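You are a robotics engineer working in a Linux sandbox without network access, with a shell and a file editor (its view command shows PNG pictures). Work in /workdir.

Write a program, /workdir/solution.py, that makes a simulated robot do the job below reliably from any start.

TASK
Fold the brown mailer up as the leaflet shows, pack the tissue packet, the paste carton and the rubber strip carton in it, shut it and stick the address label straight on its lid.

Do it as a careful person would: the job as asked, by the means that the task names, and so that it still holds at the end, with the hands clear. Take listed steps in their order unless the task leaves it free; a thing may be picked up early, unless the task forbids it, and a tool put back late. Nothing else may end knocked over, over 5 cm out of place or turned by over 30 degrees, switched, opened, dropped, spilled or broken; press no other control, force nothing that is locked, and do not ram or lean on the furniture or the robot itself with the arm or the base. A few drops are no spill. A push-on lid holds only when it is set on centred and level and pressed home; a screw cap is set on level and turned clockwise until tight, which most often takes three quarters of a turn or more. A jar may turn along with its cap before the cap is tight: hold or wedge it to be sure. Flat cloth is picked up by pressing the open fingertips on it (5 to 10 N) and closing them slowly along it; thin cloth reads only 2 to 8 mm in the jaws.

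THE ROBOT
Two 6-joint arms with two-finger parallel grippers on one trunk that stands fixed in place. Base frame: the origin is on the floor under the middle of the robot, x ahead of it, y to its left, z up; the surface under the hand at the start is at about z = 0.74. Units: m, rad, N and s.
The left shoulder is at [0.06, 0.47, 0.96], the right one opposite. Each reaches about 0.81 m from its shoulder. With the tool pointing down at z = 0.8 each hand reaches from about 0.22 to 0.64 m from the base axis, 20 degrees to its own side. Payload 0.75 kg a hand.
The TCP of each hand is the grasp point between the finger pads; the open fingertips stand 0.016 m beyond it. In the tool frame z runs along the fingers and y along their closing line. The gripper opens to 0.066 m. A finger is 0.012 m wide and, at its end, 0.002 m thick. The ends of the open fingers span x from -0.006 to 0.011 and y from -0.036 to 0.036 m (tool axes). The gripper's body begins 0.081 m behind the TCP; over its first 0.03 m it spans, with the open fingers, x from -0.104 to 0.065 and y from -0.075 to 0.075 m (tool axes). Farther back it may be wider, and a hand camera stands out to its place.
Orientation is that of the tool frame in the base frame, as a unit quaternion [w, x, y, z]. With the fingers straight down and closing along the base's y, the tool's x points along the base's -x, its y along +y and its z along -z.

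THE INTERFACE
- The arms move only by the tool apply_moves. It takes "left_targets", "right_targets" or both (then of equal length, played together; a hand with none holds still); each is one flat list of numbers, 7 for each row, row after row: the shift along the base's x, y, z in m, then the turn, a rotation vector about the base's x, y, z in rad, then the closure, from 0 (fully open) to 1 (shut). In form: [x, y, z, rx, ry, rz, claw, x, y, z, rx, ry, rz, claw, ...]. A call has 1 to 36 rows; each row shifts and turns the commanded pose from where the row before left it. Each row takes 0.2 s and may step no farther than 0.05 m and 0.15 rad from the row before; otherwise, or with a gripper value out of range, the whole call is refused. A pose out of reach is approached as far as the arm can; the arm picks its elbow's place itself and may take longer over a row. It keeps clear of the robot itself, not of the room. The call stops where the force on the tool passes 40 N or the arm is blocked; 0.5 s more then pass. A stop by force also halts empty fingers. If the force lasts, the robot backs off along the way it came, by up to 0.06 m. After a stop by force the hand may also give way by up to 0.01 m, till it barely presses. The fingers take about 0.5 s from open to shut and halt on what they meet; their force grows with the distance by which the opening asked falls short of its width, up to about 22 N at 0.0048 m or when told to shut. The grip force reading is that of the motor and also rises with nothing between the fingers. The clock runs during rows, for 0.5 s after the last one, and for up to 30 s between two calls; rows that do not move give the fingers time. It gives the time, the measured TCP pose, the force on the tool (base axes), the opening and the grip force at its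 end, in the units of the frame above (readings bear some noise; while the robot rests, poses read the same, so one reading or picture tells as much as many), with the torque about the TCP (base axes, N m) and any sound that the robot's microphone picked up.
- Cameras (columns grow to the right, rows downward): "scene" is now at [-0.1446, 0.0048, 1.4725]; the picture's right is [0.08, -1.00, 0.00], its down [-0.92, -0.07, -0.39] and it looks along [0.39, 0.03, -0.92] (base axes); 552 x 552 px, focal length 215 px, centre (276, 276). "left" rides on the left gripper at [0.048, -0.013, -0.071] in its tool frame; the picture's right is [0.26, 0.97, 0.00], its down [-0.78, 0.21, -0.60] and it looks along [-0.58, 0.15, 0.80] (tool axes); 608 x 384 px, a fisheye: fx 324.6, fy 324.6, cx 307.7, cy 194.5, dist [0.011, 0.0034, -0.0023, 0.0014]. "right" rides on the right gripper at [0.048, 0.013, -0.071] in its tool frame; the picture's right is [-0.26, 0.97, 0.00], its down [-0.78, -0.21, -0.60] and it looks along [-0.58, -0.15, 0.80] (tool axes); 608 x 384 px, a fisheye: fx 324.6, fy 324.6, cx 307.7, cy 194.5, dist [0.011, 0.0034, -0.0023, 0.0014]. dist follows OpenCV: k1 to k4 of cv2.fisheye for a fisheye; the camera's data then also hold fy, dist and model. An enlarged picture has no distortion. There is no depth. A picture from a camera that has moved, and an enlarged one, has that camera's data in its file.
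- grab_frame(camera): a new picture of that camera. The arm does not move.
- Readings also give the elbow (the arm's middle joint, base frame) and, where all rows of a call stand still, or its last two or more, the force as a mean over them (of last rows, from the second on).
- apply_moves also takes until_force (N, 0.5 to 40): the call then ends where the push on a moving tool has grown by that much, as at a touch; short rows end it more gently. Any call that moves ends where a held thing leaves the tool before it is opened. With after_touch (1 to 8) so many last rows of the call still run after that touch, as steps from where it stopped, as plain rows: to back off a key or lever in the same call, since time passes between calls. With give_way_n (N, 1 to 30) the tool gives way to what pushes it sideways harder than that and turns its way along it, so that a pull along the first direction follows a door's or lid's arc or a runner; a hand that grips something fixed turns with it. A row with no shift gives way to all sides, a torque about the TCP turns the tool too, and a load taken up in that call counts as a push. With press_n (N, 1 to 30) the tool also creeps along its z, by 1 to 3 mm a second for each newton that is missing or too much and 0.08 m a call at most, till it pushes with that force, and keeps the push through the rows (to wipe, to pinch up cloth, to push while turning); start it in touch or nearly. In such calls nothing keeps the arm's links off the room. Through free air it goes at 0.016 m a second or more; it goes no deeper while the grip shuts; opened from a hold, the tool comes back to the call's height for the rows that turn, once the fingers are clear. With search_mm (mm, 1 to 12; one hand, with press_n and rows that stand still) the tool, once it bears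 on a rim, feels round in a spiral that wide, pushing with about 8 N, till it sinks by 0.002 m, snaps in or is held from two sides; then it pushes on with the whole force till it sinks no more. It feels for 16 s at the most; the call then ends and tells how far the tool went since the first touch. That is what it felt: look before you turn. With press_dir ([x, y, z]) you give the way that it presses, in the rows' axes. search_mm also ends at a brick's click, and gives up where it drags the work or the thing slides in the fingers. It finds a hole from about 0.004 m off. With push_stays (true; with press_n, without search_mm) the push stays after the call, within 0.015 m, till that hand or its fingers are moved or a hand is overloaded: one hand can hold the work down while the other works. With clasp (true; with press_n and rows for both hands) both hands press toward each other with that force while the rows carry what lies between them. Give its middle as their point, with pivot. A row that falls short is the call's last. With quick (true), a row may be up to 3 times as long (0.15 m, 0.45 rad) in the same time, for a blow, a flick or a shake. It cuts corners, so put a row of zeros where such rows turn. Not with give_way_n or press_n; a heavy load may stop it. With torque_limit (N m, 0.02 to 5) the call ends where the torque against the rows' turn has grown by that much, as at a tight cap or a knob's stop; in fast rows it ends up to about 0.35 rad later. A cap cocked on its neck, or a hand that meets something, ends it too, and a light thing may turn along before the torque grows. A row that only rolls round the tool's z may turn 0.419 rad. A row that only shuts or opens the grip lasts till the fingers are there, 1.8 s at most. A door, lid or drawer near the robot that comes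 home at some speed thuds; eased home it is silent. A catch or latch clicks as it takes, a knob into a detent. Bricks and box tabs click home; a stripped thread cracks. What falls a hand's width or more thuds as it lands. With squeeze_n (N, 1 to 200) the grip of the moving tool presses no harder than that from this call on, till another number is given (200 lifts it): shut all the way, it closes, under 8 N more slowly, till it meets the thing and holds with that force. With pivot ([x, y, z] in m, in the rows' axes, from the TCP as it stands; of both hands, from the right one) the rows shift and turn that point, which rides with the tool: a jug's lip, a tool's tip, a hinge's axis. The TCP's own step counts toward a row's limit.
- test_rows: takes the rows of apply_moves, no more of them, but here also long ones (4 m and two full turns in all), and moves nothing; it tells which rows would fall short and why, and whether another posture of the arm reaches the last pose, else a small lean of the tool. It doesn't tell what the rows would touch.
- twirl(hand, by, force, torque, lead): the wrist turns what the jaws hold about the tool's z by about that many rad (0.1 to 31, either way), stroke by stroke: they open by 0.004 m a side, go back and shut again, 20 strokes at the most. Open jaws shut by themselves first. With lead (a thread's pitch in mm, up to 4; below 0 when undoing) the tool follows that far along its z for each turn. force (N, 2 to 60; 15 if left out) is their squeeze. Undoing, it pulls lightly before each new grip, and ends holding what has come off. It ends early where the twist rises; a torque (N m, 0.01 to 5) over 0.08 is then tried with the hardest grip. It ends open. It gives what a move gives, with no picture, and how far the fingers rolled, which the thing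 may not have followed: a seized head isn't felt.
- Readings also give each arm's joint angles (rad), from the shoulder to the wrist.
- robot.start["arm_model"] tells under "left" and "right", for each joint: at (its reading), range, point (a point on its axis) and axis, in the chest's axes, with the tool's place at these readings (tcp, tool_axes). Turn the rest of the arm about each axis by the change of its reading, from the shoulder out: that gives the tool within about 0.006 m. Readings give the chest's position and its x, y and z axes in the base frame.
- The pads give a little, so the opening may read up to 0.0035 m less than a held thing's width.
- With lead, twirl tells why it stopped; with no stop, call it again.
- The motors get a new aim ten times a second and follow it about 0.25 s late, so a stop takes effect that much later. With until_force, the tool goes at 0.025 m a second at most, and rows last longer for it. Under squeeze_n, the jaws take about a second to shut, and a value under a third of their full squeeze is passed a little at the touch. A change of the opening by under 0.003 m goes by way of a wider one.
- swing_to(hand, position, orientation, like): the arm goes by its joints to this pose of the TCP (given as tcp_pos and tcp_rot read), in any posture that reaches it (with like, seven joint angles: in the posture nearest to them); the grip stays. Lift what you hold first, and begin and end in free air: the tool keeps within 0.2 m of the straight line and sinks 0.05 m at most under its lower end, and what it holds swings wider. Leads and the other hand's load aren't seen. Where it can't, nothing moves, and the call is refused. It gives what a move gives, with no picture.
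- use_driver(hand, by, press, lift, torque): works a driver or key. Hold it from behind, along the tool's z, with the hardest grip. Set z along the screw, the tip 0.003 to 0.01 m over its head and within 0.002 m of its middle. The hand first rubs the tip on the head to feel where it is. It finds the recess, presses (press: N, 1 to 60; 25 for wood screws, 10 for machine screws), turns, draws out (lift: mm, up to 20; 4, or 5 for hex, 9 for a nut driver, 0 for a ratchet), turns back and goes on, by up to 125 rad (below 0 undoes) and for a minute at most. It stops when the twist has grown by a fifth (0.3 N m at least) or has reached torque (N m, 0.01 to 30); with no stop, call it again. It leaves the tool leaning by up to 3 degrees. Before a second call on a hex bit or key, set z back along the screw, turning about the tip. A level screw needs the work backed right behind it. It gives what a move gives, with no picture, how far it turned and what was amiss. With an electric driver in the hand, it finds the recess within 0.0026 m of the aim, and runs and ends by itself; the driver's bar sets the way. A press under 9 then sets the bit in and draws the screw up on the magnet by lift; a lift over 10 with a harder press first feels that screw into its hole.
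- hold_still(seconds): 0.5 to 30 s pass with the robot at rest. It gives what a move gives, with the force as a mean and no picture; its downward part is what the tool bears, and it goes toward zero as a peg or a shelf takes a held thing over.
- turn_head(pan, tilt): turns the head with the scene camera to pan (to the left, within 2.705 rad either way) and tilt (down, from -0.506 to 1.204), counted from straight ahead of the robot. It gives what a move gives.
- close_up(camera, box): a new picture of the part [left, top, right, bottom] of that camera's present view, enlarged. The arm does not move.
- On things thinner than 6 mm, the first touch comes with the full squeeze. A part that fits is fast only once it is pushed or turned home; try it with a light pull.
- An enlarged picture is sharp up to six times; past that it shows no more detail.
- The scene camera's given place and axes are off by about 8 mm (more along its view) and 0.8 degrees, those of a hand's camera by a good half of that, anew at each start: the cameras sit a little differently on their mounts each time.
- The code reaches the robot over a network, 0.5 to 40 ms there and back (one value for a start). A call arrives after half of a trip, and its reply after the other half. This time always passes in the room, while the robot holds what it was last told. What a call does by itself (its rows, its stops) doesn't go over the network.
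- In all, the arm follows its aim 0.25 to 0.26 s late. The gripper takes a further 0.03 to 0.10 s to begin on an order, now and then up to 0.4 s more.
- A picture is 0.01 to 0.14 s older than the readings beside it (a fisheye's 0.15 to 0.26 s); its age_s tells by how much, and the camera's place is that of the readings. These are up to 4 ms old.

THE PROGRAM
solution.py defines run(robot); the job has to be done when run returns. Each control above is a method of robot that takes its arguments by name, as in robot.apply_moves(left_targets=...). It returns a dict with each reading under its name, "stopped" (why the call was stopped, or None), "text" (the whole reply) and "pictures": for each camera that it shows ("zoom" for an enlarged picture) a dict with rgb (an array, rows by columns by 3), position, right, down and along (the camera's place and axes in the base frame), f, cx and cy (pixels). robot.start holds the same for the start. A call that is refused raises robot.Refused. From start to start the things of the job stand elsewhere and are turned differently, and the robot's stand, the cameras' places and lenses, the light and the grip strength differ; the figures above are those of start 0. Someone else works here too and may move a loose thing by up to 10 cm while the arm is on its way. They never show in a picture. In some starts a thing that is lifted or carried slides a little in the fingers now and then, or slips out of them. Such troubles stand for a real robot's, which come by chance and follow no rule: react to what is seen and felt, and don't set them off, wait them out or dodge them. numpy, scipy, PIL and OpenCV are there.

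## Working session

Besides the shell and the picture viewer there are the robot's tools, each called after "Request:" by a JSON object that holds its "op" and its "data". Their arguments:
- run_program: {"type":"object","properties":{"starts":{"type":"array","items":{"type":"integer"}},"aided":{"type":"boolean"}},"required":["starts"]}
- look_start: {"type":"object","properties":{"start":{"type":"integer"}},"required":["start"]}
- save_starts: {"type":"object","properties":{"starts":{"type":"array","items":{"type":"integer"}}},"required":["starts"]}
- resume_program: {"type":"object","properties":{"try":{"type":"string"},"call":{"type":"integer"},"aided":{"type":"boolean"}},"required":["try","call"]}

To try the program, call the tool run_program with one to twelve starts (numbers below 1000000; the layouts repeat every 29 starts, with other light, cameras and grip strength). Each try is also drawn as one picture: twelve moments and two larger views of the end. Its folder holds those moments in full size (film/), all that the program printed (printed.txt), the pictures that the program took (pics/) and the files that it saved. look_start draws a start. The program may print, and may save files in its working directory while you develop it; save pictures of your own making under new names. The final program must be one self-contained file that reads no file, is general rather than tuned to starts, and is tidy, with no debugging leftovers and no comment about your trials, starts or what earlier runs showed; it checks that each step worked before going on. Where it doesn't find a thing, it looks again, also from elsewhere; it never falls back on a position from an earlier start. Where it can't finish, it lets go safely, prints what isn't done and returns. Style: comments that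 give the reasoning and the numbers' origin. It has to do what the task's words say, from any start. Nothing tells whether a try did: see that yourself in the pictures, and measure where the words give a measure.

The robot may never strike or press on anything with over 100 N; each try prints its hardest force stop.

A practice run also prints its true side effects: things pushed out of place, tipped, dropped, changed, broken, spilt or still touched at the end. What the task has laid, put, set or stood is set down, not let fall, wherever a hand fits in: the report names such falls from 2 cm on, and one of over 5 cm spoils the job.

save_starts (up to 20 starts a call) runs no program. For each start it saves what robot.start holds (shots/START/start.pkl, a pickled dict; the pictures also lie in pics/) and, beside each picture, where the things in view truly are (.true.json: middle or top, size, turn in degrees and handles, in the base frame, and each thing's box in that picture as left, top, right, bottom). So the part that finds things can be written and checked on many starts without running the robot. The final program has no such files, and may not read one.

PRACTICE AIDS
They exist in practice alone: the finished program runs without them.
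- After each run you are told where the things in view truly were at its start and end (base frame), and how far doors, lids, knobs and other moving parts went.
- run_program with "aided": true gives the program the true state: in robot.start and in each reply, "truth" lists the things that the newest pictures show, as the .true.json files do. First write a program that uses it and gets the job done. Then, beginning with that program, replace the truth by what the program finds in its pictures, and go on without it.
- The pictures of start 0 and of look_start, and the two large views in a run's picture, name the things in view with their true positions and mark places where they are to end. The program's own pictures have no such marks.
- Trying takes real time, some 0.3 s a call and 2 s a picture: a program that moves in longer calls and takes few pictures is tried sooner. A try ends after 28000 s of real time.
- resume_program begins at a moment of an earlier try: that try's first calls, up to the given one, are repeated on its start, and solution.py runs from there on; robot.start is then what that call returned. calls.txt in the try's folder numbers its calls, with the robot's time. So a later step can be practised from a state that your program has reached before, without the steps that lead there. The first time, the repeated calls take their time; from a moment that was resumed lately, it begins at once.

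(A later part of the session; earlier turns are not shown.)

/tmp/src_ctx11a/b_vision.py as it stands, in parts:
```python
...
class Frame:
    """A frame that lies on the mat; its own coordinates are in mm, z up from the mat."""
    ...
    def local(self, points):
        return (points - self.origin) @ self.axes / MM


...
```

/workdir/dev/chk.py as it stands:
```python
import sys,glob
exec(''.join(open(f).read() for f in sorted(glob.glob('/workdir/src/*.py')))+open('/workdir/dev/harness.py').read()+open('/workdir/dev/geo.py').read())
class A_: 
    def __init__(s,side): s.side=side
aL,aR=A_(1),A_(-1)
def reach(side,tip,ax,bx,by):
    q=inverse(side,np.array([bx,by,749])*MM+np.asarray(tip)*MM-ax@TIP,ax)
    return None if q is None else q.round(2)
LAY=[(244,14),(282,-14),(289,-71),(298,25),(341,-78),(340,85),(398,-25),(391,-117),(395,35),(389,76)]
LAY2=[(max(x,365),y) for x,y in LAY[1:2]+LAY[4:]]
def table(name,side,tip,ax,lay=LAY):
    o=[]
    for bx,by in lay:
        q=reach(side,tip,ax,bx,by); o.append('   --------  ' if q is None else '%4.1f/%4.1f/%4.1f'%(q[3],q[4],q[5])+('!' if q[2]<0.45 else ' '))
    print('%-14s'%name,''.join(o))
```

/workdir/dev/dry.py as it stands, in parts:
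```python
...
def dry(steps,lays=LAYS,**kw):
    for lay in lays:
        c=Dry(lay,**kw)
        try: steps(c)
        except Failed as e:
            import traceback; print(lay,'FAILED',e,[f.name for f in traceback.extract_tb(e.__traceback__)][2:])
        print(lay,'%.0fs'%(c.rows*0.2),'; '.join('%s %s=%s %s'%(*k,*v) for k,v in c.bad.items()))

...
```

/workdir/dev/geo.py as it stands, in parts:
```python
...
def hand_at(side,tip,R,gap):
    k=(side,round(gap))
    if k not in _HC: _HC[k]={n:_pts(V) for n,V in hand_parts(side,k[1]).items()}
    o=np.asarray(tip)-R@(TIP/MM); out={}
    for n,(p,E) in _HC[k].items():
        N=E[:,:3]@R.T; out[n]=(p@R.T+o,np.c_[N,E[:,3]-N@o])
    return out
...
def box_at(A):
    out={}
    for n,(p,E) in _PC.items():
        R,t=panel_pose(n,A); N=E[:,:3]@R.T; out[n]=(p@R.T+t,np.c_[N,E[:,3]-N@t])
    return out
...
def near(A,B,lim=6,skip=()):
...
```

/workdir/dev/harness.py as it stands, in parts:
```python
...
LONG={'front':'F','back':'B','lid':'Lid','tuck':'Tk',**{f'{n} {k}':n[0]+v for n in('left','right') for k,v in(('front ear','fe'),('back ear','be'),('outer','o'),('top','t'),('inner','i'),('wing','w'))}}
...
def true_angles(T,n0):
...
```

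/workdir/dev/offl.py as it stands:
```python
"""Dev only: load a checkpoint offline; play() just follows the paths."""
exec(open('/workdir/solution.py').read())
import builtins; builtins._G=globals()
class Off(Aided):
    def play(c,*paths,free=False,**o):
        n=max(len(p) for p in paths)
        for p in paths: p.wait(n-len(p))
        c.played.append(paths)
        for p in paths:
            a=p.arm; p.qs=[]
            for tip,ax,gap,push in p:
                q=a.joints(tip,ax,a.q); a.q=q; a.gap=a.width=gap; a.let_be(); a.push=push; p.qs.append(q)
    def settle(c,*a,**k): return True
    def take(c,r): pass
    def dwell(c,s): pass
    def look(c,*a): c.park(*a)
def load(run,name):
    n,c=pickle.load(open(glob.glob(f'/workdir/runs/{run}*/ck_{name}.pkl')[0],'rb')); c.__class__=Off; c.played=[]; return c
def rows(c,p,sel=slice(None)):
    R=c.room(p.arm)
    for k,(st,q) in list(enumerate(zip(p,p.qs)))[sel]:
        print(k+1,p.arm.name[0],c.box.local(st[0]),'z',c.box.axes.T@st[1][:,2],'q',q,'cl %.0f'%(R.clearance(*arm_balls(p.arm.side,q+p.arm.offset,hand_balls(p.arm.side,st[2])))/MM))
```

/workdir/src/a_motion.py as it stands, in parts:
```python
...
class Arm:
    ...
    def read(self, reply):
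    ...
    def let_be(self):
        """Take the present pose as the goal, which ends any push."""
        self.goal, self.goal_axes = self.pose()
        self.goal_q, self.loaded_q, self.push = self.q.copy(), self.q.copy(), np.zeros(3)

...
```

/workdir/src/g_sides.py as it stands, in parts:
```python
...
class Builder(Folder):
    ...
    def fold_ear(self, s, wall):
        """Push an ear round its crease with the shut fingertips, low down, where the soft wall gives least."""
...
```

Request:
{"op": "run_program", "data": {"starts": [0,7,14,23,27,17], "aided": true}}

```text
start 0: the program ran to its end; ended at 277 s after 124 calls; force stops 0; side effects: parcel flap is still touched; parcel right side is still touched; parcel right roll is still touched; picture: runs/087_start0/film.png
truly, at the start (base frame, m): brown mailer middle [0.244, 0.014, 0.75], turned -90.0 degrees; tissue packet middle [0.465, 0.354, 0.757], turned -59.0 degrees; brown mailer inside top [0.248, 0.014, 0.752], turned -90.0 degrees; paste carton middle [0.433, 0.242, 0.758], turned 9.0 degrees; rubber strip carton middle [0.368, 0.419, 0.757], turned 106.0 degrees; address label middle [0.314, -0.306, 0.824], turned -90.0 degrees; brown mailer back wall middle [0.32, 0.014, 0.75], turned to -0.0 degrees (shut 90.0, open 0.0); brown mailer right back ear middle [0.318, -0.097, 0.75], turned to 0.0 degrees (shut 90.0, open 0.0); brown mailer right lid wing middle [0.394, -0.09, 0.75], turned to 0.0 degrees (shut 90.0, open 0.0); brown mailer lid middle [0.395, 0.013, 0.75], turned to -0.0 degrees (shut 90.0, open 0.0); packing board middle [0.316, 0.014, 0.744], turned -90.0 degrees; brown mailer right outer wall middle [0.243, -0.108, 0.75], turned to 0.0 degrees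 (shut 90.0, open 0.0); brown mailer tuck flap middle [0.466, 0.013, 0.75], turned to -0.0 degrees (shut 90.0, open 0.0); brown mailer right wall top middle [0.243, -0.141, 0.75], turned to -0.0 degrees (shut 90.0, open 0.0); brown mailer left lid wing middle [0.396, 0.116, 0.75], turned to 0.0 degrees (shut 90.0, open 0.0); brown mailer left back ear middle [0.319, 0.124, 0.75], turned to 0.0 degrees (shut 90.0, open 0.0)
truly, at the end (base frame, m): brown mailer middle [0.256, 0.275, 0.852], turned -130.0 degrees; tissue packet middle [0.465, 0.353, 0.757], turned -59.0 degrees; brown mailer inside top [0.254, 0.277, 0.855], turned -130.0 degrees; paste carton middle [0.401, 0.294, 0.758], turned -3.0 degrees; rubber strip carton middle [0.368, 0.419, 0.757], turned 106.0 degrees; address label middle [0.314, -0.306, 0.824], turned -90.0 degrees; brown mailer left lid wing middle [0.233, 0.438, 0.914], turned to -19.1 degrees (shut 90.0, open 0.0); brown mailer left back ear middle [0.291, 0.396, 0.885], turned to 0.1 degrees (shut 90.0, open 0.0); brown mailer lid middle [0.167, 0.361, 0.92], turned to -1.0 degrees (shut 90.0, open 0.0); brown mailer back wall middle [0.22, 0.313, 0.9], turned to 44.3 degrees (shut 90.0, open 0.0); brown mailer tuck flap middle [0.116, 0.407, 0.94], turned to -0.2 degrees (shut 90.0, open 0.0); brown mailer left outer wall middle [0.334, 0.368, 0.836], turned to 0.2 degrees (shut 90.0, open 0.0); brown mailer left inner wall middle [0.374, 0.417, 0.828], turned to 0.0 degrees (shut 90.0, open 0.0); brown mailer right lid wing middle [0.101, 0.282, 0.933], turned to 2.5 degrees (shut 90.0, open 0.0); brown mailer left front ear middle [0.35, 0.329, 0.773], turned to 0.7 degrees (shut 90.0, open 0.0); brown mailer right back ear middle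 [0.152, 0.228, 0.914], turned to 0.0 degrees (shut 90.0, open 0.0)
truly, parts that move: brown mailer back wall turns from 90 (shut) to 0 (open) degrees: -0 at the start, -0.1 to 85.8 on the way, 44.3 at the end; brown mailer right back ear turns from 90 (shut) to 0 (open) degrees: 0 at the start, -2.3 to 0.3 on the way, 0 at the end; brown mailer right lid wing turns from 90 (shut) to 0 (open) degrees: 0 at the start, -41.5 to 2.7 on the way, 2.5 at the end; brown mailer lid turns from 90 (shut) to 0 (open) degrees: -0 at the start, -2.4 to 11.1 on the way, -1 at the end; brown mailer right outer wall turns from 90 (shut) to 0 (open) degrees: 0 at the start, 0 to 3.9 on the way, -0 at the end; brown mailer tuck flap turns from 90 (shut) to 0 (open) degrees: -0 at the start, -0.2 to 0.1 on the way, -0.2 at the end; brown mailer right wall top turns from 90 (shut) to 0 (open) degrees: -0 at the start, -0.7 to 0.6 on the way, -0.7 at the end; brown mailer left lid wing turns from 90 (shut) to 0 (open) degrees: 0 at the start, -40.6 to 37.5 on the way, -19.1 at the end
blank [244.3 16.4] [8, 7] [80, 80]
 L39  (243 16 0)  
 L58  (243 16 0)  
<aside 64> L87  (245 17 -1)  
   TEXT 91 right hand out of reach, approached as far as the arm can: row 5 (row 5: the arm would meet the robot's body; short by 0.005 m and 0.017 rad)
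 L107 B=45 lw=23 rbe=7/0 (383 8 8)  
folding the back wall up: the left hand can't reach [0.3 0.1 0.8]
   ABOVE 120
 L123 F=-3/165 B=86/44 lw=23/-19 rbe=7/0 (383 8 8) d[270.1 -125.2]47.8 TILT120 q0.33
Gave up: the mailer can't be made out. Not done: folding the back wall up; folding the front wall up; folding the left ears in; folding the right ears in; folding the left side wall; folding the right side wall; packing the goods; folding the lid's tuck and wings; shutting the lid; sticking the label on

start 7: the program ran to its end; ended at 1298 s after 495 calls; force stops 0; side effects: none; picture: runs/087_start7/film.png
truly, at the start (base frame, m): brown mailer middle [0.282, -0.014, 0.75], turned -90.0 degrees; tissue packet middle [0.442, 0.23, 0.757], turned -15.0 degrees; brown mailer inside top [0.286, -0.014, 0.752], turned -90.0 degrees; paste carton middle [0.376, 0.364, 0.758], turned 138.0 degrees; rubber strip carton middle [0.34, 0.25, 0.757], turned 94.0 degrees; address label middle [0.353, -0.334, 0.824], turned -90.0 degrees; brown mailer right back ear middle [0.357, -0.125, 0.75], turned to 0.0 degrees (shut 90.0, open 0.0); brown mailer back wall middle [0.359, -0.014, 0.75], turned to -0.0 degrees (shut 90.0, open 0.0); brown mailer right outer wall middle [0.282, -0.136, 0.75], turned to 0.0 degrees (shut 90.0, open 0.0); packing board middle [0.354, -0.014, 0.744], turned -90.0 degrees; brown mailer right lid wing middle [0.433, -0.118, 0.75], turned to 0.0 degrees (shut 90.0, open 0.0); brown mailer lid middle [0.434, -0.015, 0.75], turned to -0.0 degrees (shut 90.0, open 0.0); brown mailer right wall top middle [0.281, -0.169, 0.75], turned to -0.0 degrees (shut 90.0, open 0.0); brown mailer right inner wall middle [0.281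, -0.2, 0.75], turned to -0.0 degrees (shut 90.0, open 0.0); brown mailer right front ear middle [0.207, -0.124, 0.75], turned to -0.0 degrees (shut 90.0, open 0.0); brown mailer front wall middle [0.206, -0.014, 0.75], turned to 0.0 degrees (shut 90.0, open 0.0)
truly, at the end (base frame, m): brown mailer middle [0.369, 0.01, 0.75], turned -89.0 degrees; rubber strip carton middle [0.353, -0.036, 0.76], turned -89.0 degrees; address label middle [0.374, -0.013, 0.808], turned -87.0 degrees; label feeder middle [0.414, -0.335, 0.786], turned -90.0 degrees; bare wing panel middle [0.339, -0.645, 0.753], turned 90.0 degrees; bare tail panel middle [0.34, -0.72, 0.753], turned -90.0 degrees; brown mailer left wall top middle [0.368, 0.1, 0.809], turned to 82.2 degrees (shut 90.0, open 0.0); brown mailer left front ear middle [0.338, 0.1, 0.78], turned to 89.4 degrees (shut 90.0, open 0.0); brown mailer left outer wall middle [0.368, 0.103, 0.78], turned to 89.6 degrees (shut 90.0, open 0.0); brown mailer left inner wall middle [0.368, 0.096, 0.781], turned to 97.1 degrees (shut 90.0, open 0.0); brown mailer right wall top middle [0.371, -0.08, 0.809], turned to 87.1 degrees (shut 90.0, open 0.0); brown mailer left lid wing middle [0.37, 0.091, 0.785], turned to 92.8 degrees (shut 90.0, open 0.0); brown mailer right front ear middle [0.341, -0.081, 0.78], turned to 89.3 degrees (shut 90.0, open 0.0); brown mailer right outer wall middle [0.371, -0.084, 0.78], turned to 89.5 degrees (shut 90.0, open 0.0); ring weight middle [0.47, -0.725, 0.75], turned -90.0 degrees; brown mailer right inner wall middle [0.37, -0.076, 0.781], turned to 92.1 degrees (shut 90.0, open 0.0)
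truly, parts that move: brown mailer right back ear turns from 90 (shut) to 0 (open) degrees: 0 at the start, -20.1 to 141.7 on the way, 89.4 at the end; brown mailer back wall turns from 90 (shut) to 0 (open) degrees: -0 at the start, -0 to 145.1 on the way, 91.3 at the end; brown mailer right outer wall turns from 90 (shut) to 0 (open) degrees: 0 at the start, -0.1 to 90.5 on the way, 89.5 at the end; brown mailer right lid wing turns from 90 (shut) to 0 (open) degrees: 0 at the start, -2.4 to 160.6 on the way, 94.4 at the end; brown mailer lid turns from 90 (shut) to 0 (open) degrees: -0 at the start, -5 to 91.6 on the way, 91.6 at the end; brown mailer right wall top turns from 90 (shut) to 0 (open) degrees: -0 at the start, -0 to 87.1 on the way, 87.1 at the end; brown mailer right inner wall turns from 90 (shut) to 0 (open) degrees: -0 at the start, -0 to 108.4 on the way, 92.1 at the end; brown mailer right front ear turns from 90 (shut) to 0 (open) degrees: -0 at the start, -7.7 to 155.5 on the way, 89.3 at the end
blank [284.9 -13.1] [7, 8] [80, 80]
 L39 F=7/-1 rfe=12/-0 (284 -13 -0)  
moving the goods out of the way: the tissue packet isn't where it was
 L50 F=7/-1 rfe=8/-0 (284 -13 -0)  
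 L68 F=9/-1 rfe=9/-0 (284 -13 -1)  
 L88 F=9/-1 rfe=9/-0 (284 -13 -1)  
<aside 94> L116 F=10/-1 rfe=8/-0 rw=14 (285 -13 -0)  
 L138 B=46 (392 -6 -6)  
 L155 B=85 (385 -7 -5)  
<back 157> L182 F=86 B=74 rfe=-9 (388 -7 -5)  
<walls 184> L193 F=93 (390 -14 -3)  
 L205 lfe=91 rbe=-16/-8 (392 -17 -4)  
 L217 F=86 B=70 lbe=91 (394 -17 -4)  
 L227 F=93 (391 -12 -2)  
 L237 rfe=92 (392 -15 -2)  
 L250 F=86 B=79 rbe=83 (396 -14 -2)  
<ears 252> L266 F=91 lfe=99 lo=46 (399 -18 -0)  
   STOP 274 row 31 (left hand): the held thing left the tool; the comma
     in ['roll_side', 'fold_side'] l[5 91 18] w15 F[4 -9 -2]
   SOUND 278 heard: click
 L283 B=85 lo=89 rw=-1 (397 -15 -1)  
<left 285> L301 rfe=85 ro=46 (397 18 0)  
   STOP 306 row 32 (right hand): the held thing left the tool; the comm
     in ['roll_side', 'fold_side'] r[7 -88 22] w16 F[6 12 -3]
   SOUND 310 heard: click
 L317 ro=89 (369 15 1)  
<right 319> L340  (369 15 1)  
 L366  (365 15 1)  
 L388  (365 15 1)  
   t[31.2 2.4]90/0 p[0.7 33]90/0 r[-15.7 -44.7]90/0
<packed 392> L409 Tk=51 lw=93 (369 10 3)  
 L425 rw=95 (367 10 2)  
<flaps 427> L442 F=86 B=90 Lid=95 Tk=83 lw=85/93 rw=79 (368 11 2)  
<shut 444>   white z94 [-1.1 -14.9] -1.5
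 L492 lw=80/93 rw=78/94 (371 11 1)  
   white z61 [3 -23.9] 2.2
<label 495>The mailer is folded, packed, shut and labelled.

start 14: the program ran to its end; ended at 481 s after 175 calls; force stops 0; side effects: none; picture: runs/087_start14/film.png
truly, at the start (base frame, m): brown mailer middle [0.391, -0.117, 0.75], turned -90.0 degrees; tissue packet middle [0.559, 0.278, 0.757], turned 71.0 degrees; brown mailer inside top [0.395, -0.117, 0.752], turned -90.0 degrees; paste carton middle [0.428, 0.303, 0.758], turned -174.0 degrees; rubber strip carton middle [0.442, 0.24, 0.757], turned 36.0 degrees; address label middle [0.461, -0.437, 0.824], turned -90.0 degrees; brown mailer front wall middle [0.314, -0.116, 0.75], turned to 0.0 degrees (shut 90.0, open 0.0); brown mailer right front ear middle [0.315, -0.227, 0.75], turned to -0.0 degrees (shut 90.0, open 0.0); brown mailer right outer wall middle [0.39, -0.239, 0.75], turned to 0.0 degrees (shut 90.0, open 0.0); brown mailer left front ear middle [0.316, -0.006, 0.75], turned to -0.0 degrees (shut 90.0, open 0.0); brown mailer left inner wall middle [0.392, 0.069, 0.75], turned to -0.0 degrees (shut 90.0, open 0.0); brown mailer back wall middle [0.467, -0.117, 0.75], turned to -0.0 degrees (shut 90.0, open 0.0); packing board middle [0.463, -0.117, 0.744], turned -90.0 degrees; brown mailer right wall top middle [0.39, -0.272, 0.75], turned to -0.0 degrees (shut 90.0, open 0.0); brown mailer left wall top middle [0.392, 0.038, 0.75], turned to -0.0 degrees (shut 90.0, open 0.0); brown mailer left outer wall middle [0.391, 0.006, 0.75], turned to 0.0 degrees (shut 90.0, open 0.0)
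truly, at the end (base frame, m): brown mailer middle [0.293, 0.442, 0.081], turned 105.0 degrees; tissue packet middle [0.559, 0.278, 0.757], turned 71.0 degrees; brown mailer inside top [0.297, 0.443, 0.082], turned 105.0 degrees; paste carton middle [0.427, 0.329, 0.753], turned -179.0 degrees; rubber strip carton middle [0.442, 0.24, 0.757], turned 36.0 degrees; address label middle [0.461, -0.437, 0.824], turned -90.0 degrees; label feeder middle [0.521, -0.437, 0.786], turned -90.0 degrees; bare wing panel middle [0.439, -0.745, 0.753], turned 90.0 degrees; packing board middle [0.463, -0.117, 0.744], turned -90.0 degrees
truly, parts that move: brown mailer front wall turns from 90 (shut) to 0 (open) degrees: 0 at the start, 0 to 144.5 on the way, 59.3 at the end; brown mailer right front ear turns from 90 (shut) to 0 (open) degrees: -0 at the start, -10 to 156.2 on the way, 91.4 at the end; brown mailer right outer wall turns from 90 (shut) to 0 (open) degrees: 0 at the start, -1.8 to 1.1 on the way, 1 at the end; brown mailer left front ear turns from 90 (shut) to 0 (open) degrees: -0 at the start, -23 to 157 on the way, 90.2 at the end; brown mailer left inner wall turns from 90 (shut) to 0 (open) degrees: -0 at the start, -0 to -0 on the way, -0 at the end; brown mailer back wall turns from 90 (shut) to 0 (open) degrees: -0 at the start, -0.1 to 146.2 on the way, 57.7 at the end; brown mailer right wall top turns from 90 (shut) to 0 (open) degrees: -0 at the start, -0.1 to -0 on the way, 0 at the end; brown mailer left wall top turns from 90 (shut) to 0 (open) degrees: -0 at the start, -0 to -0 on the way, 0 at the end
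blank [393.2 -120.6] [6, 8] [79, 80]
 L39 rfe=6/-0 (393 -120 -1)  
<aside 45> L68  (393 -119 -1)  
 L93 B=86 rfe=7/0 rw=14 (389 -120 -0)  
<back 95> L116 F=87 B=74 lfe=-12 (392 -120 -0)  
<walls 118> L123 rfe=-12 (392 -119 -0)  
 L133 lfe=93 (391 -120 -0)  
 L146 B=69 Tk=7/0 lbe=93 (391 -120 -1)  
 L151  (391 -121 -1)  
 L161 rfe=92 (391 -120 -1)  
   UNSETTLED 167 r at[76 -112.1 13.4] e0[-13.1 15.5 -6.5] e[-14 14.6 -3.9]
folding the right ears in: a hand met something on its way
   ABOVE 174
 L174  (391 -120 -1) d[52 564.5]-195.8 TILT144 q-0.09
Gave up: the left hand can't reach [0.2 -0.2 0.9]. Not done: folding the right ears in; folding the left side wall; folding the right side wall; packing the goods; folding the lid's tuck and wings; shutting the lid; sticking the label on

start 23: the program ran to its end; ended at 1275 s after 473 calls; force stops 0; side effects: none; picture: runs/087_start23/film.png
truly, at the start (base frame, m): brown mailer middle [0.395, 0.035, 0.75], turned -90.0 degrees; tissue packet middle [0.52, 0.418, 0.757], turned -74.0 degrees; brown mailer inside top [0.399, 0.035, 0.752], turned -90.0 degrees; paste carton middle [0.621, 0.195, 0.758], turned -72.0 degrees; rubber strip carton middle [0.31, 0.295, 0.757], turned -99.0 degrees; address label middle [0.466, -0.285, 0.824], turned -90.0 degrees; brown mailer right front ear middle [0.32, -0.075, 0.75], turned to -0.0 degrees (shut 90.0, open 0.0); brown mailer right outer wall middle [0.394, -0.087, 0.75], turned to 0.0 degrees (shut 90.0, open 0.0); brown mailer right wall top middle [0.394, -0.12, 0.75], turned to -0.0 degrees (shut 90.0, open 0.0); brown mailer right inner wall middle [0.394, -0.151, 0.75], turned to -0.0 degrees (shut 90.0, open 0.0); brown mailer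 front wall middle [0.319, 0.036, 0.75], turned to 0.0 degrees (shut 90.0, open 0.0); brown mailer right back ear middle [0.47, -0.076, 0.75], turned to 0.0 degrees (shut 90.0, open 0.0); brown mailer left inner wall middle [0.396, 0.221, 0.75], turned to -0.0 degrees (shut 90.0, open 0.0); brown mailer left wall top middle [0.396, 0.19, 0.75], turned to -0.0 degrees (shut 90.0, open 0.0); brown mailer back wall middle [0.472, 0.035, 0.75], turned to -0.0 degrees (shut 90.0, open 0.0); packing board middle [0.467, 0.035, 0.744], turned -90.0 degrees
truly, at the end (base frame, m): brown mailer middle [0.385, 0.014, 0.75], turned -88.0 degrees; tissue packet middle [0.415, 0.016, 0.76], turned -87.0 degrees; paste carton middle [0.383, 0.048, 0.761], turned 93.0 degrees; rubber strip carton middle [0.371, -0.034, 0.76], turned -88.0 degrees; address label middle [0.395, -0.004, 0.838], turned -80.0 degrees; bare wing panel middle [0.44, -0.595, 0.753], turned 90.0 degrees; label feeder middle [0.527, -0.286, 0.786], turned -90.0 degrees; bare tail panel middle [0.44, -0.67, 0.753], turned -90.0 degrees; brown mailer left wall top middle [0.382, 0.104, 0.809], turned to 81.4 degrees (shut 90.0, open 0.0); brown mailer left lid wing middle [0.379, 0.094, 0.818], turned to 93.8 degrees (shut 90.0, open 0.0); brown mailer left outer wall middle [0.381, 0.107, 0.78], turned to 89.6 degrees (shut 90.0, open 0.0); brown mailer left inner wall middle [0.382, 0.1, 0.781], turned to 97.8 degrees (shut 90.0, open 0.0); brown mailer right wall top middle [0.389, -0.077, 0.809], turned to 80.4 degrees (shut 90.0, open 0.0); brown mailer right lid wing middle [0.385, -0.067, 0.818], turned to 94.3 degrees (shut 90.0, open 0.0); brown mailer right outer wall middle [0.389, -0.08, 0.78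], turned to 89.6 degrees (shut 90.0, open 0.0); ring weight middle [0.57, -0.61, 0.75], turned -90.0 degrees
truly, parts that move: brown mailer right front ear turns from 90 (shut) to 0 (open) degrees: -0 at the start, -53.2 to 156.3 on the way, 89.4 at the end; brown mailer right outer wall turns from 90 (shut) to 0 (open) degrees: 0 at the start, -2.6 to 90.5 on the way, 89.6 at the end; brown mailer right wall top turns from 90 (shut) to 0 (open) degrees: -0 at the start, -0 to 80.6 on the way, 80.4 at the end; brown mailer right inner wall turns from 90 (shut) to 0 (open) degrees: -0 at the start, -0 to 112 on the way, 98.8 at the end; brown mailer front wall turns from 90 (shut) to 0 (open) degrees: 0 at the start, 0 to 146.3 on the way, 91.3 at the end; brown mailer right back ear turns from 90 (shut) to 0 (open) degrees: 0 at the start, -7.1 to 158.3 on the way, 89.4 at the end; brown mailer left inner wall turns from 90 (shut) to 0 (open) degrees: -0 at the start, -0 to 108.3 on the way, 97.8 at the end; brown mailer left wall top turns from 90 (shut) to 0 (open) degrees: -0 at the start, -0 to 82.2 on the way, 81.4 at the end
blank [397.8 36.3] [8, 8] [80, 80]
 L39  (398 36 0)  
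 L67  (398 36 0)  
 L88  (398 36 0)  
<aside 94> L118 lw=16 (398 35 -0)  
 L141 B=85 (396 37 -0)  
<back 143> L165 F=88 B=74 lfe=-14 rfe=-30 (403 45 -0)  
<walls 167> L172  (402 45 -0)  
 L182 lfe=92 (402 45 -0)  
 L195 B=84 lbe=58 (403 42 -2)  
 L200  (402 42 -1)  
 L211 B=70 lbe=90 (402 42 -2)  
 L217  (402 43 -2)  
 L228 rfe=92 (402 43 -1)  
 L240 rbe=94 (403 42 -1)  
<ears 242> L256 F=92 lo=46 (395 38 0)  
   SOUND 265 heard: click
 L270 B=83 lo=89 (396 41 -0)  
<left 272> L286 rfe=98 ro=47 (395 38 -0)  
   SOUND 297 heard: click
 L304 B=91 lw=-2 ro=89 (369 16 -0)  
<right 306>    END CLEARANCE 319 left -0.009
 L326  (371 15 0)  
 L349 B=86 Tk=14 (367 16 1)  
 L367  (367 15 1)  
   t[30.1 0.5]89/0 p[1.8 34.1]89/0 r[-15.8 -43.5]90/0
<packed 371> L391 Tk=51 lw=94 (371 12 3)  
 L406 Tk=56 rw=97 (372 15 1)  
<flaps 408> L422 B=91 Lid=93 Tk=83 lw=79/94 rw=80 (385 16 0)  
<shut 424>   off addres [-0.1 -2.9] -12
   white z94 [2.4 -16.7] -12.9
 L470 F=87 lw=79/94 rw=80/94 (388 14 3)  
   off addres [14.6 -3] -7
   white z61 [24.1 -18.4] 0.0
<label 473>The mailer is folded, packed, shut and labelled.

start 27: the program ran to its end; ended at 1142 s after 412 calls; force stops 0; side effects: none; picture: runs/087_start27/film.png
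truly, at the start (base frame, m): brown mailer middle [0.389, 0.076, 0.75], turned -90.0 degrees; tissue packet middle [0.604, 0.388, 0.757], turned 16.0 degrees; brown mailer inside top [0.393, 0.076, 0.752], turned -90.0 degrees; paste carton middle [0.347, 0.349, 0.758], turned 10.0 degrees; rubber strip carton middle [0.355, 0.432, 0.757], turned 22.0 degrees; address label middle [0.464, -0.243, 0.824], turned -90.0 degrees; brown mailer right front ear middle [0.315, -0.035, 0.75], turned to -0.0 degrees (shut 90.0, open 0.0); brown mailer right outer wall middle [0.39, -0.046, 0.75], turned to 0.0 degrees (shut 90.0, open 0.0); brown mailer right wall top middle [0.391, -0.079, 0.75], turned to -0.0 degrees (shut 90.0, open 0.0); brown mailer right inner wall middle [0.391, -0.11, 0.75], turned to -0.0 degrees (shut 90.0, open 0.0); brown mailer right back ear middle [0.465, -0.034, 0.75], turned to 0.0 degrees (shut 90.0, open 0.0); brown mailer front wall middle [0.313, 0.076, 0.75], turned to 0.0 degrees (shut 90.0, open 0.0); brown mailer left inner wall middle [0.388, 0.263, 0.75], turned to -0.0 degrees (shut 90.0, open 0.0); brown mailer back wall middle [0.466, 0.077, 0.75], turned to -0.0 degrees (shut 90.0, open 0.0); packing board middle [0.461, 0.077, 0.744], turned -90.0 degrees; brown mailer left wall top middle [0.388, 0.231, 0.75], turned to -0.0 degrees (shut 90.0, open 0.0)
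truly, at the end (base frame, m): brown mailer middle [0.368, 0.012, 0.75], turned -90.0 degrees; rubber strip carton middle [0.356, -0.029, 0.76], turned 91.0 degrees; address label middle [0.374, -0.007, 0.809], turned -90.0 degrees; bare wing panel middle [0.439, -0.545, 0.753], turned 90.0 degrees; bare tail panel middle [0.44, -0.62, 0.753], turned -90.0 degrees; label feeder middle [0.525, -0.243, 0.786], turned -90.0 degrees; brown mailer left wall top middle [0.368, 0.103, 0.809], turned to 81.0 degrees (shut 90.0, open 0.0); bare wing panel middle [0.439, -0.7, 0.753], turned -90.0 degrees; brown mailer left front ear middle [0.339, 0.102, 0.78], turned to 89.4 degrees (shut 90.0, open 0.0); brown mailer left outer wall middle [0.368, 0.106, 0.78], turned to 89.6 degrees (shut 90.0, open 0.0); ring weight middle [0.57, -0.56, 0.75], turned -90.0 degrees; brown mailer right wall top middle [0.368, -0.078, 0.809], turned to 86.4 degrees (shut 90.0, open 0.0); brown mailer left inner wall middle [0.368, 0.099, 0.781], turned to 98.2 degrees (shut 90.0, open 0.0); brown mailer right front ear middle [0.339, -0.078, 0.78], turned to 89.4 degrees (shut 90.0, open 0.0); brown mailer right outer wall middle [0.368, -0.081, 0.78], turned to 89.5 degrees (shut 90.0, open 0.0); brown mailer right inner wall middle [0.368, -0.074, 0.781], turned to 92.9 degrees (shut 90.0, open 0.0)
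truly, parts that move: brown mailer right front ear turns from 90 (shut) to 0 (open) degrees: -0 at the start, -39.7 to 157.2 on the way, 89.4 at the end; brown mailer right outer wall turns from 90 (shut) to 0 (open) degrees: 0 at the start, 0 to 90.5 on the way, 89.5 at the end; brown mailer right wall top turns from 90 (shut) to 0 (open) degrees: -0 at the start, -0 to 86.4 on the way, 86.4 at the end; brown mailer right inner wall turns from 90 (shut) to 0 (open) degrees: -0 at the start, -0 to 108.5 on the way, 92.9 at the end; brown mailer right back ear turns from 90 (shut) to 0 (open) degrees: 0 at the start, -10.9 to 158.9 on the way, 89.4 at the end; brown mailer front wall turns from 90 (shut) to 0 (open) degrees: 0 at the start, 0 to 149.6 on the way, 85.2 at the end; brown mailer left inner wall turns from 90 (shut) to 0 (open) degrees: -0 at the start, -0 to 110.6 on the way, 98.2 at the end; brown mailer back wall turns from 90 (shut) to 0 (open) degrees: -0 at the start, -0 to 146.8 on the way, 91.3 at the end
blank [398.2 72.5] [8, 8] [80, 80]
 L39  (398 72 0)  
 L57  (398 72 0)  
<aside 63> L84 lfe=7/-0 lw=13 (398 71 0)  
 L106 B=86 (397 73 0)  
<back 108> L127 F=90 B=75 lfe=-20 rfe=-22 (399 72 -0)  
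<walls 129> L134  (399 73 -0)  
 L143 lfe=92 (399 73 -0)  
 L154 lbe=83 lw=18 (402 71 -1)  
 L159  (401 71 -1)  
 L169 rfe=92 (401 71 -1)  
 L181 B=70 rbe=94 (400 71 -1)  
<ears 183> L197 lo=47 (393 69 0)  
   SOUND 205 heard: click
 L210 B=85 lo=89 rfe=97 (392 71 1)  
<left 212> L226 lw=13 ro=47 (397 75 0)  
   STOP 230 row 32 (right hand): the held thing left the tool; the comm
     in ['roll_side', 'fold_side'] r[7 -88 24] w12 F[7 15 -5]
   SOUND 234 heard: click
 L241 ro=89 (370 14 1)  
<right 243> L265  (371 14 0)  
 L286  (370 14 0)  
 L305  (370 14 0)  
   t[31.4 0.1]90/0 p[3.7 38.2]90/0 r[-11.8 -40.7]90/0
<packed 309> L326 Tk=52 lw=95 (374 12 2)  
 L341 rw=95 (374 14 1)  
<flaps 343> L358 B=90 Lid=96 Tk=83 lw=80/95 rw=81 (374 13 0)  
<shut 360>   off addres [-3 -0.3] -3
   white z94 [3.9 -15.6] -2.7
 L409  (376 9 0)  
   white z61 [5.8 -18.8] -0.6
<label 412>The mailer is folded, packed, shut and labelled.

start 17: the program ran to its end; ended at 1229 s after 441 calls; force stops 1, the hardest at 40 N; side effects: none; picture: runs/087_start17/film.png
truly, at the start (base frame, m): brown mailer middle [0.289, -0.071, 0.75], turned -90.0 degrees; tissue packet middle [0.496, 0.247, 0.757], turned -124.0 degrees; brown mailer inside top [0.293, -0.071, 0.752], turned -90.0 degrees; paste carton middle [0.34, 0.324, 0.758], turned -169.0 degrees; rubber strip carton middle [0.286, 0.207, 0.757], turned -138.0 degrees; address label middle [0.363, -0.391, 0.824], turned -90.0 degrees; brown mailer left inner wall middle [0.288, 0.115, 0.75], turned to -0.0 degrees (shut 90.0, open 0.0); brown mailer left wall top middle [0.288, 0.084, 0.75], turned to -0.0 degrees (shut 90.0, open 0.0); brown mailer front wall middle [0.213, -0.072, 0.75], turned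 to 0.0 degrees (shut 90.0, open 0.0); brown mailer back wall middle [0.366, -0.071, 0.75], turned to -0.0 degrees (shut 90.0, open 0.0); brown mailer right outer wall middle [0.29, -0.194, 0.75], turned to 0.0 degrees (shut 90.0, open 0.0); brown mailer right front ear middle [0.215, -0.182, 0.75], turned to -0.0 degrees (shut 90.0, open 0.0); brown mailer left back ear middle [0.363, 0.04, 0.75], turned to 0.0 degrees (shut 90.0, open 0.0); brown mailer left outer wall middle [0.288, 0.051, 0.75], turned to 0.0 degrees (shut 90.0, open 0.0); packing board middle [0.361, -0.071, 0.744], turned -90.0 degrees; brown mailer right back ear middle [0.365, -0.181, 0.75], turned to 0.0 degrees (shut 90.0, open 0.0)
truly, at the end (base frame, m): brown mailer middle [0.373, 0.009, 0.75], turned -91.0 degrees; rubber strip carton middle [0.357, -0.035, 0.76], turned -91.0 degrees; address label middle [0.378, -0.013, 0.808], turned -88.0 degrees; label feeder middle [0.424, -0.39, 0.786], turned -90.0 degrees; bare wing panel middle [0.339, -0.695, 0.753], turned 90.0 degrees; brown mailer left wall top middle [0.375, 0.099, 0.809], turned to 84.9 degrees (shut 90.0, open 0.0); brown mailer left front ear middle [0.344, 0.099, 0.781], turned to 89.3 degrees (shut 90.0, open 0.0); brown mailer left outer wall middle [0.375, 0.102, 0.78], turned to 89.5 degrees (shut 90.0, open 0.0); brown mailer left inner wall middle [0.375, 0.095, 0.781], turned to 94.4 degrees (shut 90.0, open 0.0); brown mailer left lid wing middle [0.376, 0.09, 0.785], turned to 90.3 degrees (shut 90.0, open 0.0); brown mailer right wall top middle [0.371, -0.082, 0.809], turned to 86.1 degrees (shut 90.0, open 0.0); bare tail panel middle [0.34, -0.77, 0.753], turned -90.0 degrees; brown mailer right front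 ear middle [0.341, -0.081, 0.781], turned to 89.6 degrees (shut 90.0, open 0.0); brown mailer right outer wall middle [0.371, -0.085, 0.78], turned to 89.5 degrees (shut 90.0, open 0.0); brown mailer right inner wall middle [0.372, -0.078, 0.781], turned to 93.1 degrees (shut 90.0, open 0.0); brown mailer right lid wing middle [0.373, -0.071, 0.785], turned to 95.5 degrees (shut 90.0, open 0.0)
truly, parts that move: brown mailer left inner wall turns from 90 (shut) to 0 (open) degrees: -0 at the start, -0 to 111.6 on the way, 94.4 at the end; brown mailer left wall top turns from 90 (shut) to 0 (open) degrees: -0 at the start, -0 to 86.4 on the way, 84.9 at the end; brown mailer front wall turns from 90 (shut) to 0 (open) degrees: 0 at the start, 0 to 145.9 on the way, 82.1 at the end; brown mailer back wall turns from 90 (shut) to 0 (open) degrees: -0 at the start, -0 to 145.2 on the way, 91.3 at the end; brown mailer right outer wall turns from 90 (shut) to 0 (open) degrees: 0 at the start, -0.1 to 90.4 on the way, 89.5 at the end; brown mailer right front ear turns from 90 (shut) to 0 (open) degrees: -0 at the start, -12.5 to 161.6 on the way, 89.6 at the end; brown mailer left back ear turns from 90 (shut) to 0 (open) degrees: 0 at the start, -8 to 147.1 on the way, 89.4 at the end; brown mailer left outer wall turns from 90 (shut) to 0 (open) degrees: 0 at the start, -0.1 to 90.5 on the way, 89.5 at the end
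blank [291.4 -69.6] [8, 8] [80, 80]
 L39 rfe=8/-0 (291 -69 1)  
 L55 rfe=9/-0 (291 -69 1)  
<aside 61> L80 rfe=10/-0 rw=13 (291 -68 1)  
 L100 B=45 (386 -55 -4)  
 L117 B=84 rfe=7/0 (380 -54 -3)  
<back 119> L142 F=88 B=74 lfe=-14 rfe=-12 (383 -53 -3)  
<walls 144> L150 rbe=-1/-8 (392 -69 -2)  
 L160 lfe=87 rbe=-1/-8 (393 -74 -2)  
 L172 B=70 lbe=86 (397 -74 -3)  
 L179 F=94 lfe=83/91 (390 -68 -3)  
 L189 lfe=83/91 rfe=96 (391 -70 -3)  
 L200 F=88 B=78 rbe=86 rw=21 (395 -69 -1)  
<ears 202> L218 lfe=89 lo=46 (394 -72 -0)  
   SOUND 227 heard: click
 L232 B=86 lo=89 rw=-3 (393 -69 -0)  
<left 234> L248 ro=46 (396 18 0) d[-2.1 2.5]1.4 
   STOP 254 row 4 (left hand): the force on the tool passed its limit a
     in ['seat_tab', 'fold_side'] r[7 -89 21] w9 F[6 10 0]
folding the right side wall: stopped in row 4 (left hand): the force on the tool passed its limit at 40 N
 L260 rfe=81 ro=89 rt=87 ri=106 (399 19 -0) d[-2.8 1.2]1.6 
 L265 rfe=81/89 (396 19 -0) d[-1.9 1.2]1.6 
   SOUND 272 heard: click
 L279  (369 12 -1)  
<right 281> L300  (369 12 -1)  
 L320  (367 13 -1) d[-3 1.4]1.1 
 L338 F=82 (367 13 -1) d[-3.1 1.3]1.2 
   t[33.1 -3]89/0 p[-0.4 27.6]90/0 r[-13.4 -44.6]89/0
<packed 342> L359 Tk=55 lw=91 (373 11 1)  
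 L374 rw=95 (372 12 1) d[-2 2.5]0.7 
<flaps 376> L390 B=91 Lid=95 Tk=83 lw=79/90 rw=83 (373 12 1) d[-2.5 2.6]0.8 
<shut 392>   off addres [-4.1 1.8] -2
   white z94 [0.2 -13.8] -2.4
 L438 lw=78/90 rw=84/96 (373 12 0)  
   white z61 [4.9 -21.8] 3.4
<label 441>The mailer is folded, packed, shut and labelled.
```

```bash
cd /workdir; ls runs/087_start14/film runs/087_start14/pics | tail -32 | tr '\n' ' '; sed -n '160,175p' runs/087_start14/calls.txt | tr '\n' ';'; cat > /tmp/v2.py <<'E'
import sys,pickle,glob,cv2,numpy as np
ims=[]
for a in sys.argv[2:]:
    for f in sorted(glob.glob(f'/workdir/runs/{a}*.pkl')):
        d=pickle.load(open(f,'rb')); im=cv2.imdecode(d['view']['png'],1)[...,::-1]; w=int(sys.argv[1]); ims.append(cv2.resize(im,(w*im.shape[1]//im.shape[0],w),interpolation=cv2.INTER_AREA))
cv2.imwrite('/workdir/my/a.png',np.hstack(ims))
E
python3 /tmp/v2.py 480 087_start23/d_423 087_start23/d_471 087_start27/d_410
```

```text
141_zoom.json 141_zoom.png 142_scene.json 142_scene.png 148_zoom.json 148_zoom.png 149_scene.json 149_scene.png 159_zoom.json 159_zoom.png 160_scene.json 160_scene.png 174_zoom.json 174_zoom.png 175_scene.json 175_scene.png 179_zoom.json 179_zoom.png 180_scene.json 180_scene.png 190_zoom.json 190_zoom.png 191_scene.json 191_scene.png 202_zoom.json 202_zoom.png 203_zoom.json 203_zoom.png 204_zoom.json 204_zoom.png 205_scene.json 205_scene.png 160 430.2 s apply_moves;161 430.2 s close_up;162 434.4 s grab_frame;163 442.2 s apply_moves;164 444.4 s apply_moves;165 445.7 s apply_moves;166 447.1 s apply_moves;167 448.4 s apply_moves;168 451.1 s apply_moves;169 453.9 s apply_moves;170 458.9 s apply_moves;171 463.0 s apply_moves;172 463.1 s close_up;173 467.8 s close_up;174 475.7 s close_up;175 480.7 s grab_frame;
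```

View /workdir/my/a.png

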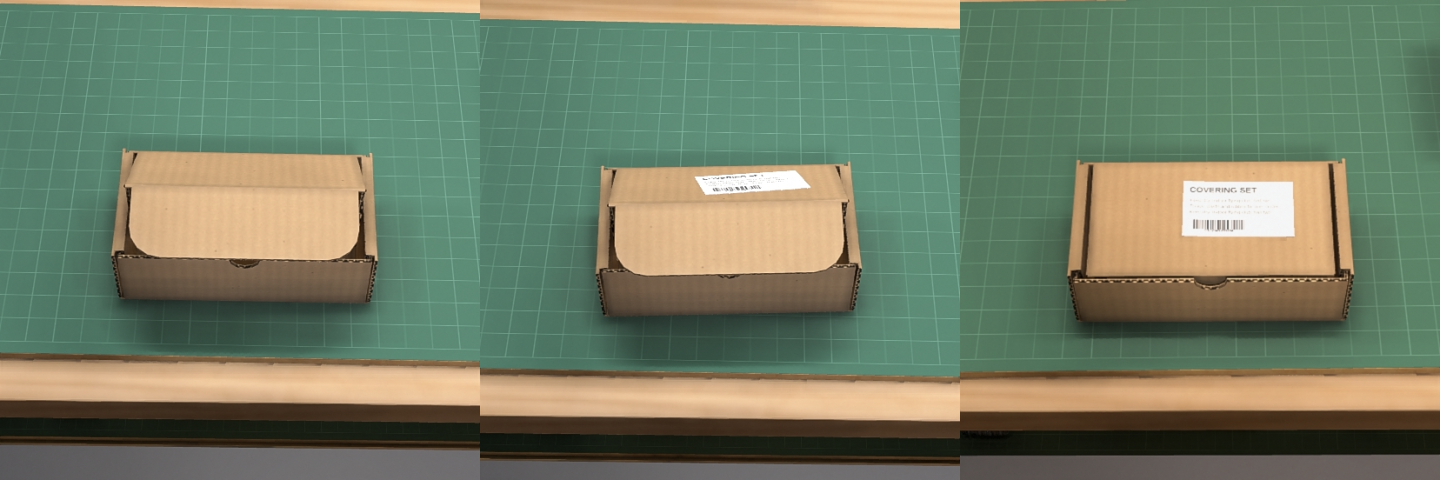

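```bash
cd /workdir && for d in runs/087_*; do echo $d $(stat -c %y $d/ck_aside.pkl | cut -c12-19) $(stat -c %y $d/printed.txt | cut -c12-19); done; ls runs/087_start14/film; cat > /tmp/p2.py <<'E'
exec(open('/workdir/dev/dry.py').read())
import builtins; builtins._G=globals()
exec(open('/workdir/dev/offl.py').read().split('\n',2)[2])
np.set_printoptions(formatter={'float_kind':lambda v:'%.2f'%v})
c=load('087_start14','walls'); d=pickle.load(open('/workdir/runs/087_start14/d_162_look.pkl','rb'))
c.box=Frame(*d['box']); c.angles=d['angles']; c.angles['front']=90
print({LONG[k]:round(v) for k,v in c.angles.items()}); print({LONG[k]:round(v) for k,v in true_angles(d['truth'],d['n0']).items()})
for a,(q,w) in zip(c.arms,d['arms']): a.q=q-a.offset; a.gap=a.width=w; a.let_be()
c.fold_ear(-1,'back'); p=c.played[0][0]; rows(c,p,slice(-14,None,2))
bx=box_at({LONG[m]:v for m,v in c.angles.items()})
for tip,ax,gap,_ in p[-14::2]: print(near(hand_at(-1,c.box.local(tip),c.box.axes.T@ax,0),bx,8))
E
python3 /tmp/p2.py
```

```text
runs/087_start0 07:15:07 07:20:33
runs/087_start14 07:14:59 07:26:52
runs/087_start17 07:15:24 07:42:39
runs/087_start23 07:15:54 07:44:45
runs/087_start27 07:15:03 07:41:42
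runs/087_start7 07:16:02 07:44:44
00_0s.png
01_22s.png
02_49s.png
03_74s.png
04_99s.png
05_132s.png
06_165s.png
07_218s.png
08_284s.png
09_358s.png
10_421s.png
11_481s.png
{'F': 90, 'B': 69, 'Lid': -2, 'Tk': 6, 'lfe': 93, 'lbe': 93, 'lw': -1, 'lo': 0, 'lt': 2, 'li': 0, 'rfe': 92, 'rbe': -8, 'rw': 14, 'ro': 2, 'rt': 1, 'ri': -1}
{'F': 90, 'B': 69, 'Lid': 0, 'lfe': 92, 'lbe': 92, 'lo': 0, 'lt': 0, 'li': 0, 'lw': 0}
25 r [139.40 -172.19 209.29] z [0.10 0.75 -0.66] q [0.05 0.37 1.59 0.91 1.17 -1.83] cl 88
27 r [139.96 -150.44 151.02] z [-0.01 0.74 -0.67] q [0.10 0.53 1.53 0.91 1.18 -1.85] cl 62
29 r [130.07 -144.98 127.18] z [-0.01 0.75 -0.66] q [0.11 0.55 1.60 0.95 1.13 -1.93] cl 43
31 r [105.90 -138.54 80.68] z [-0.00 0.76 -0.65] q [0.13 0.58 1.74 1.05 1.02 -2.09] cl 22
33 r [76.05 -138.08 36.85] z [0.00 0.74 -0.67] q [0.14 0.61 1.87 1.14 0.92 -2.24] cl 10
35 r [76.05 -138.08 36.85] z [0.00 0.74 -0.67] q [0.14 0.61 1.87 1.14 0.92 -2.24] cl 10
37 r [76.05 -120.74 21.23] z [0.00 0.74 -0.67] q [0.19 0.66 1.85 1.18 0.89 -2.26] cl 19
```

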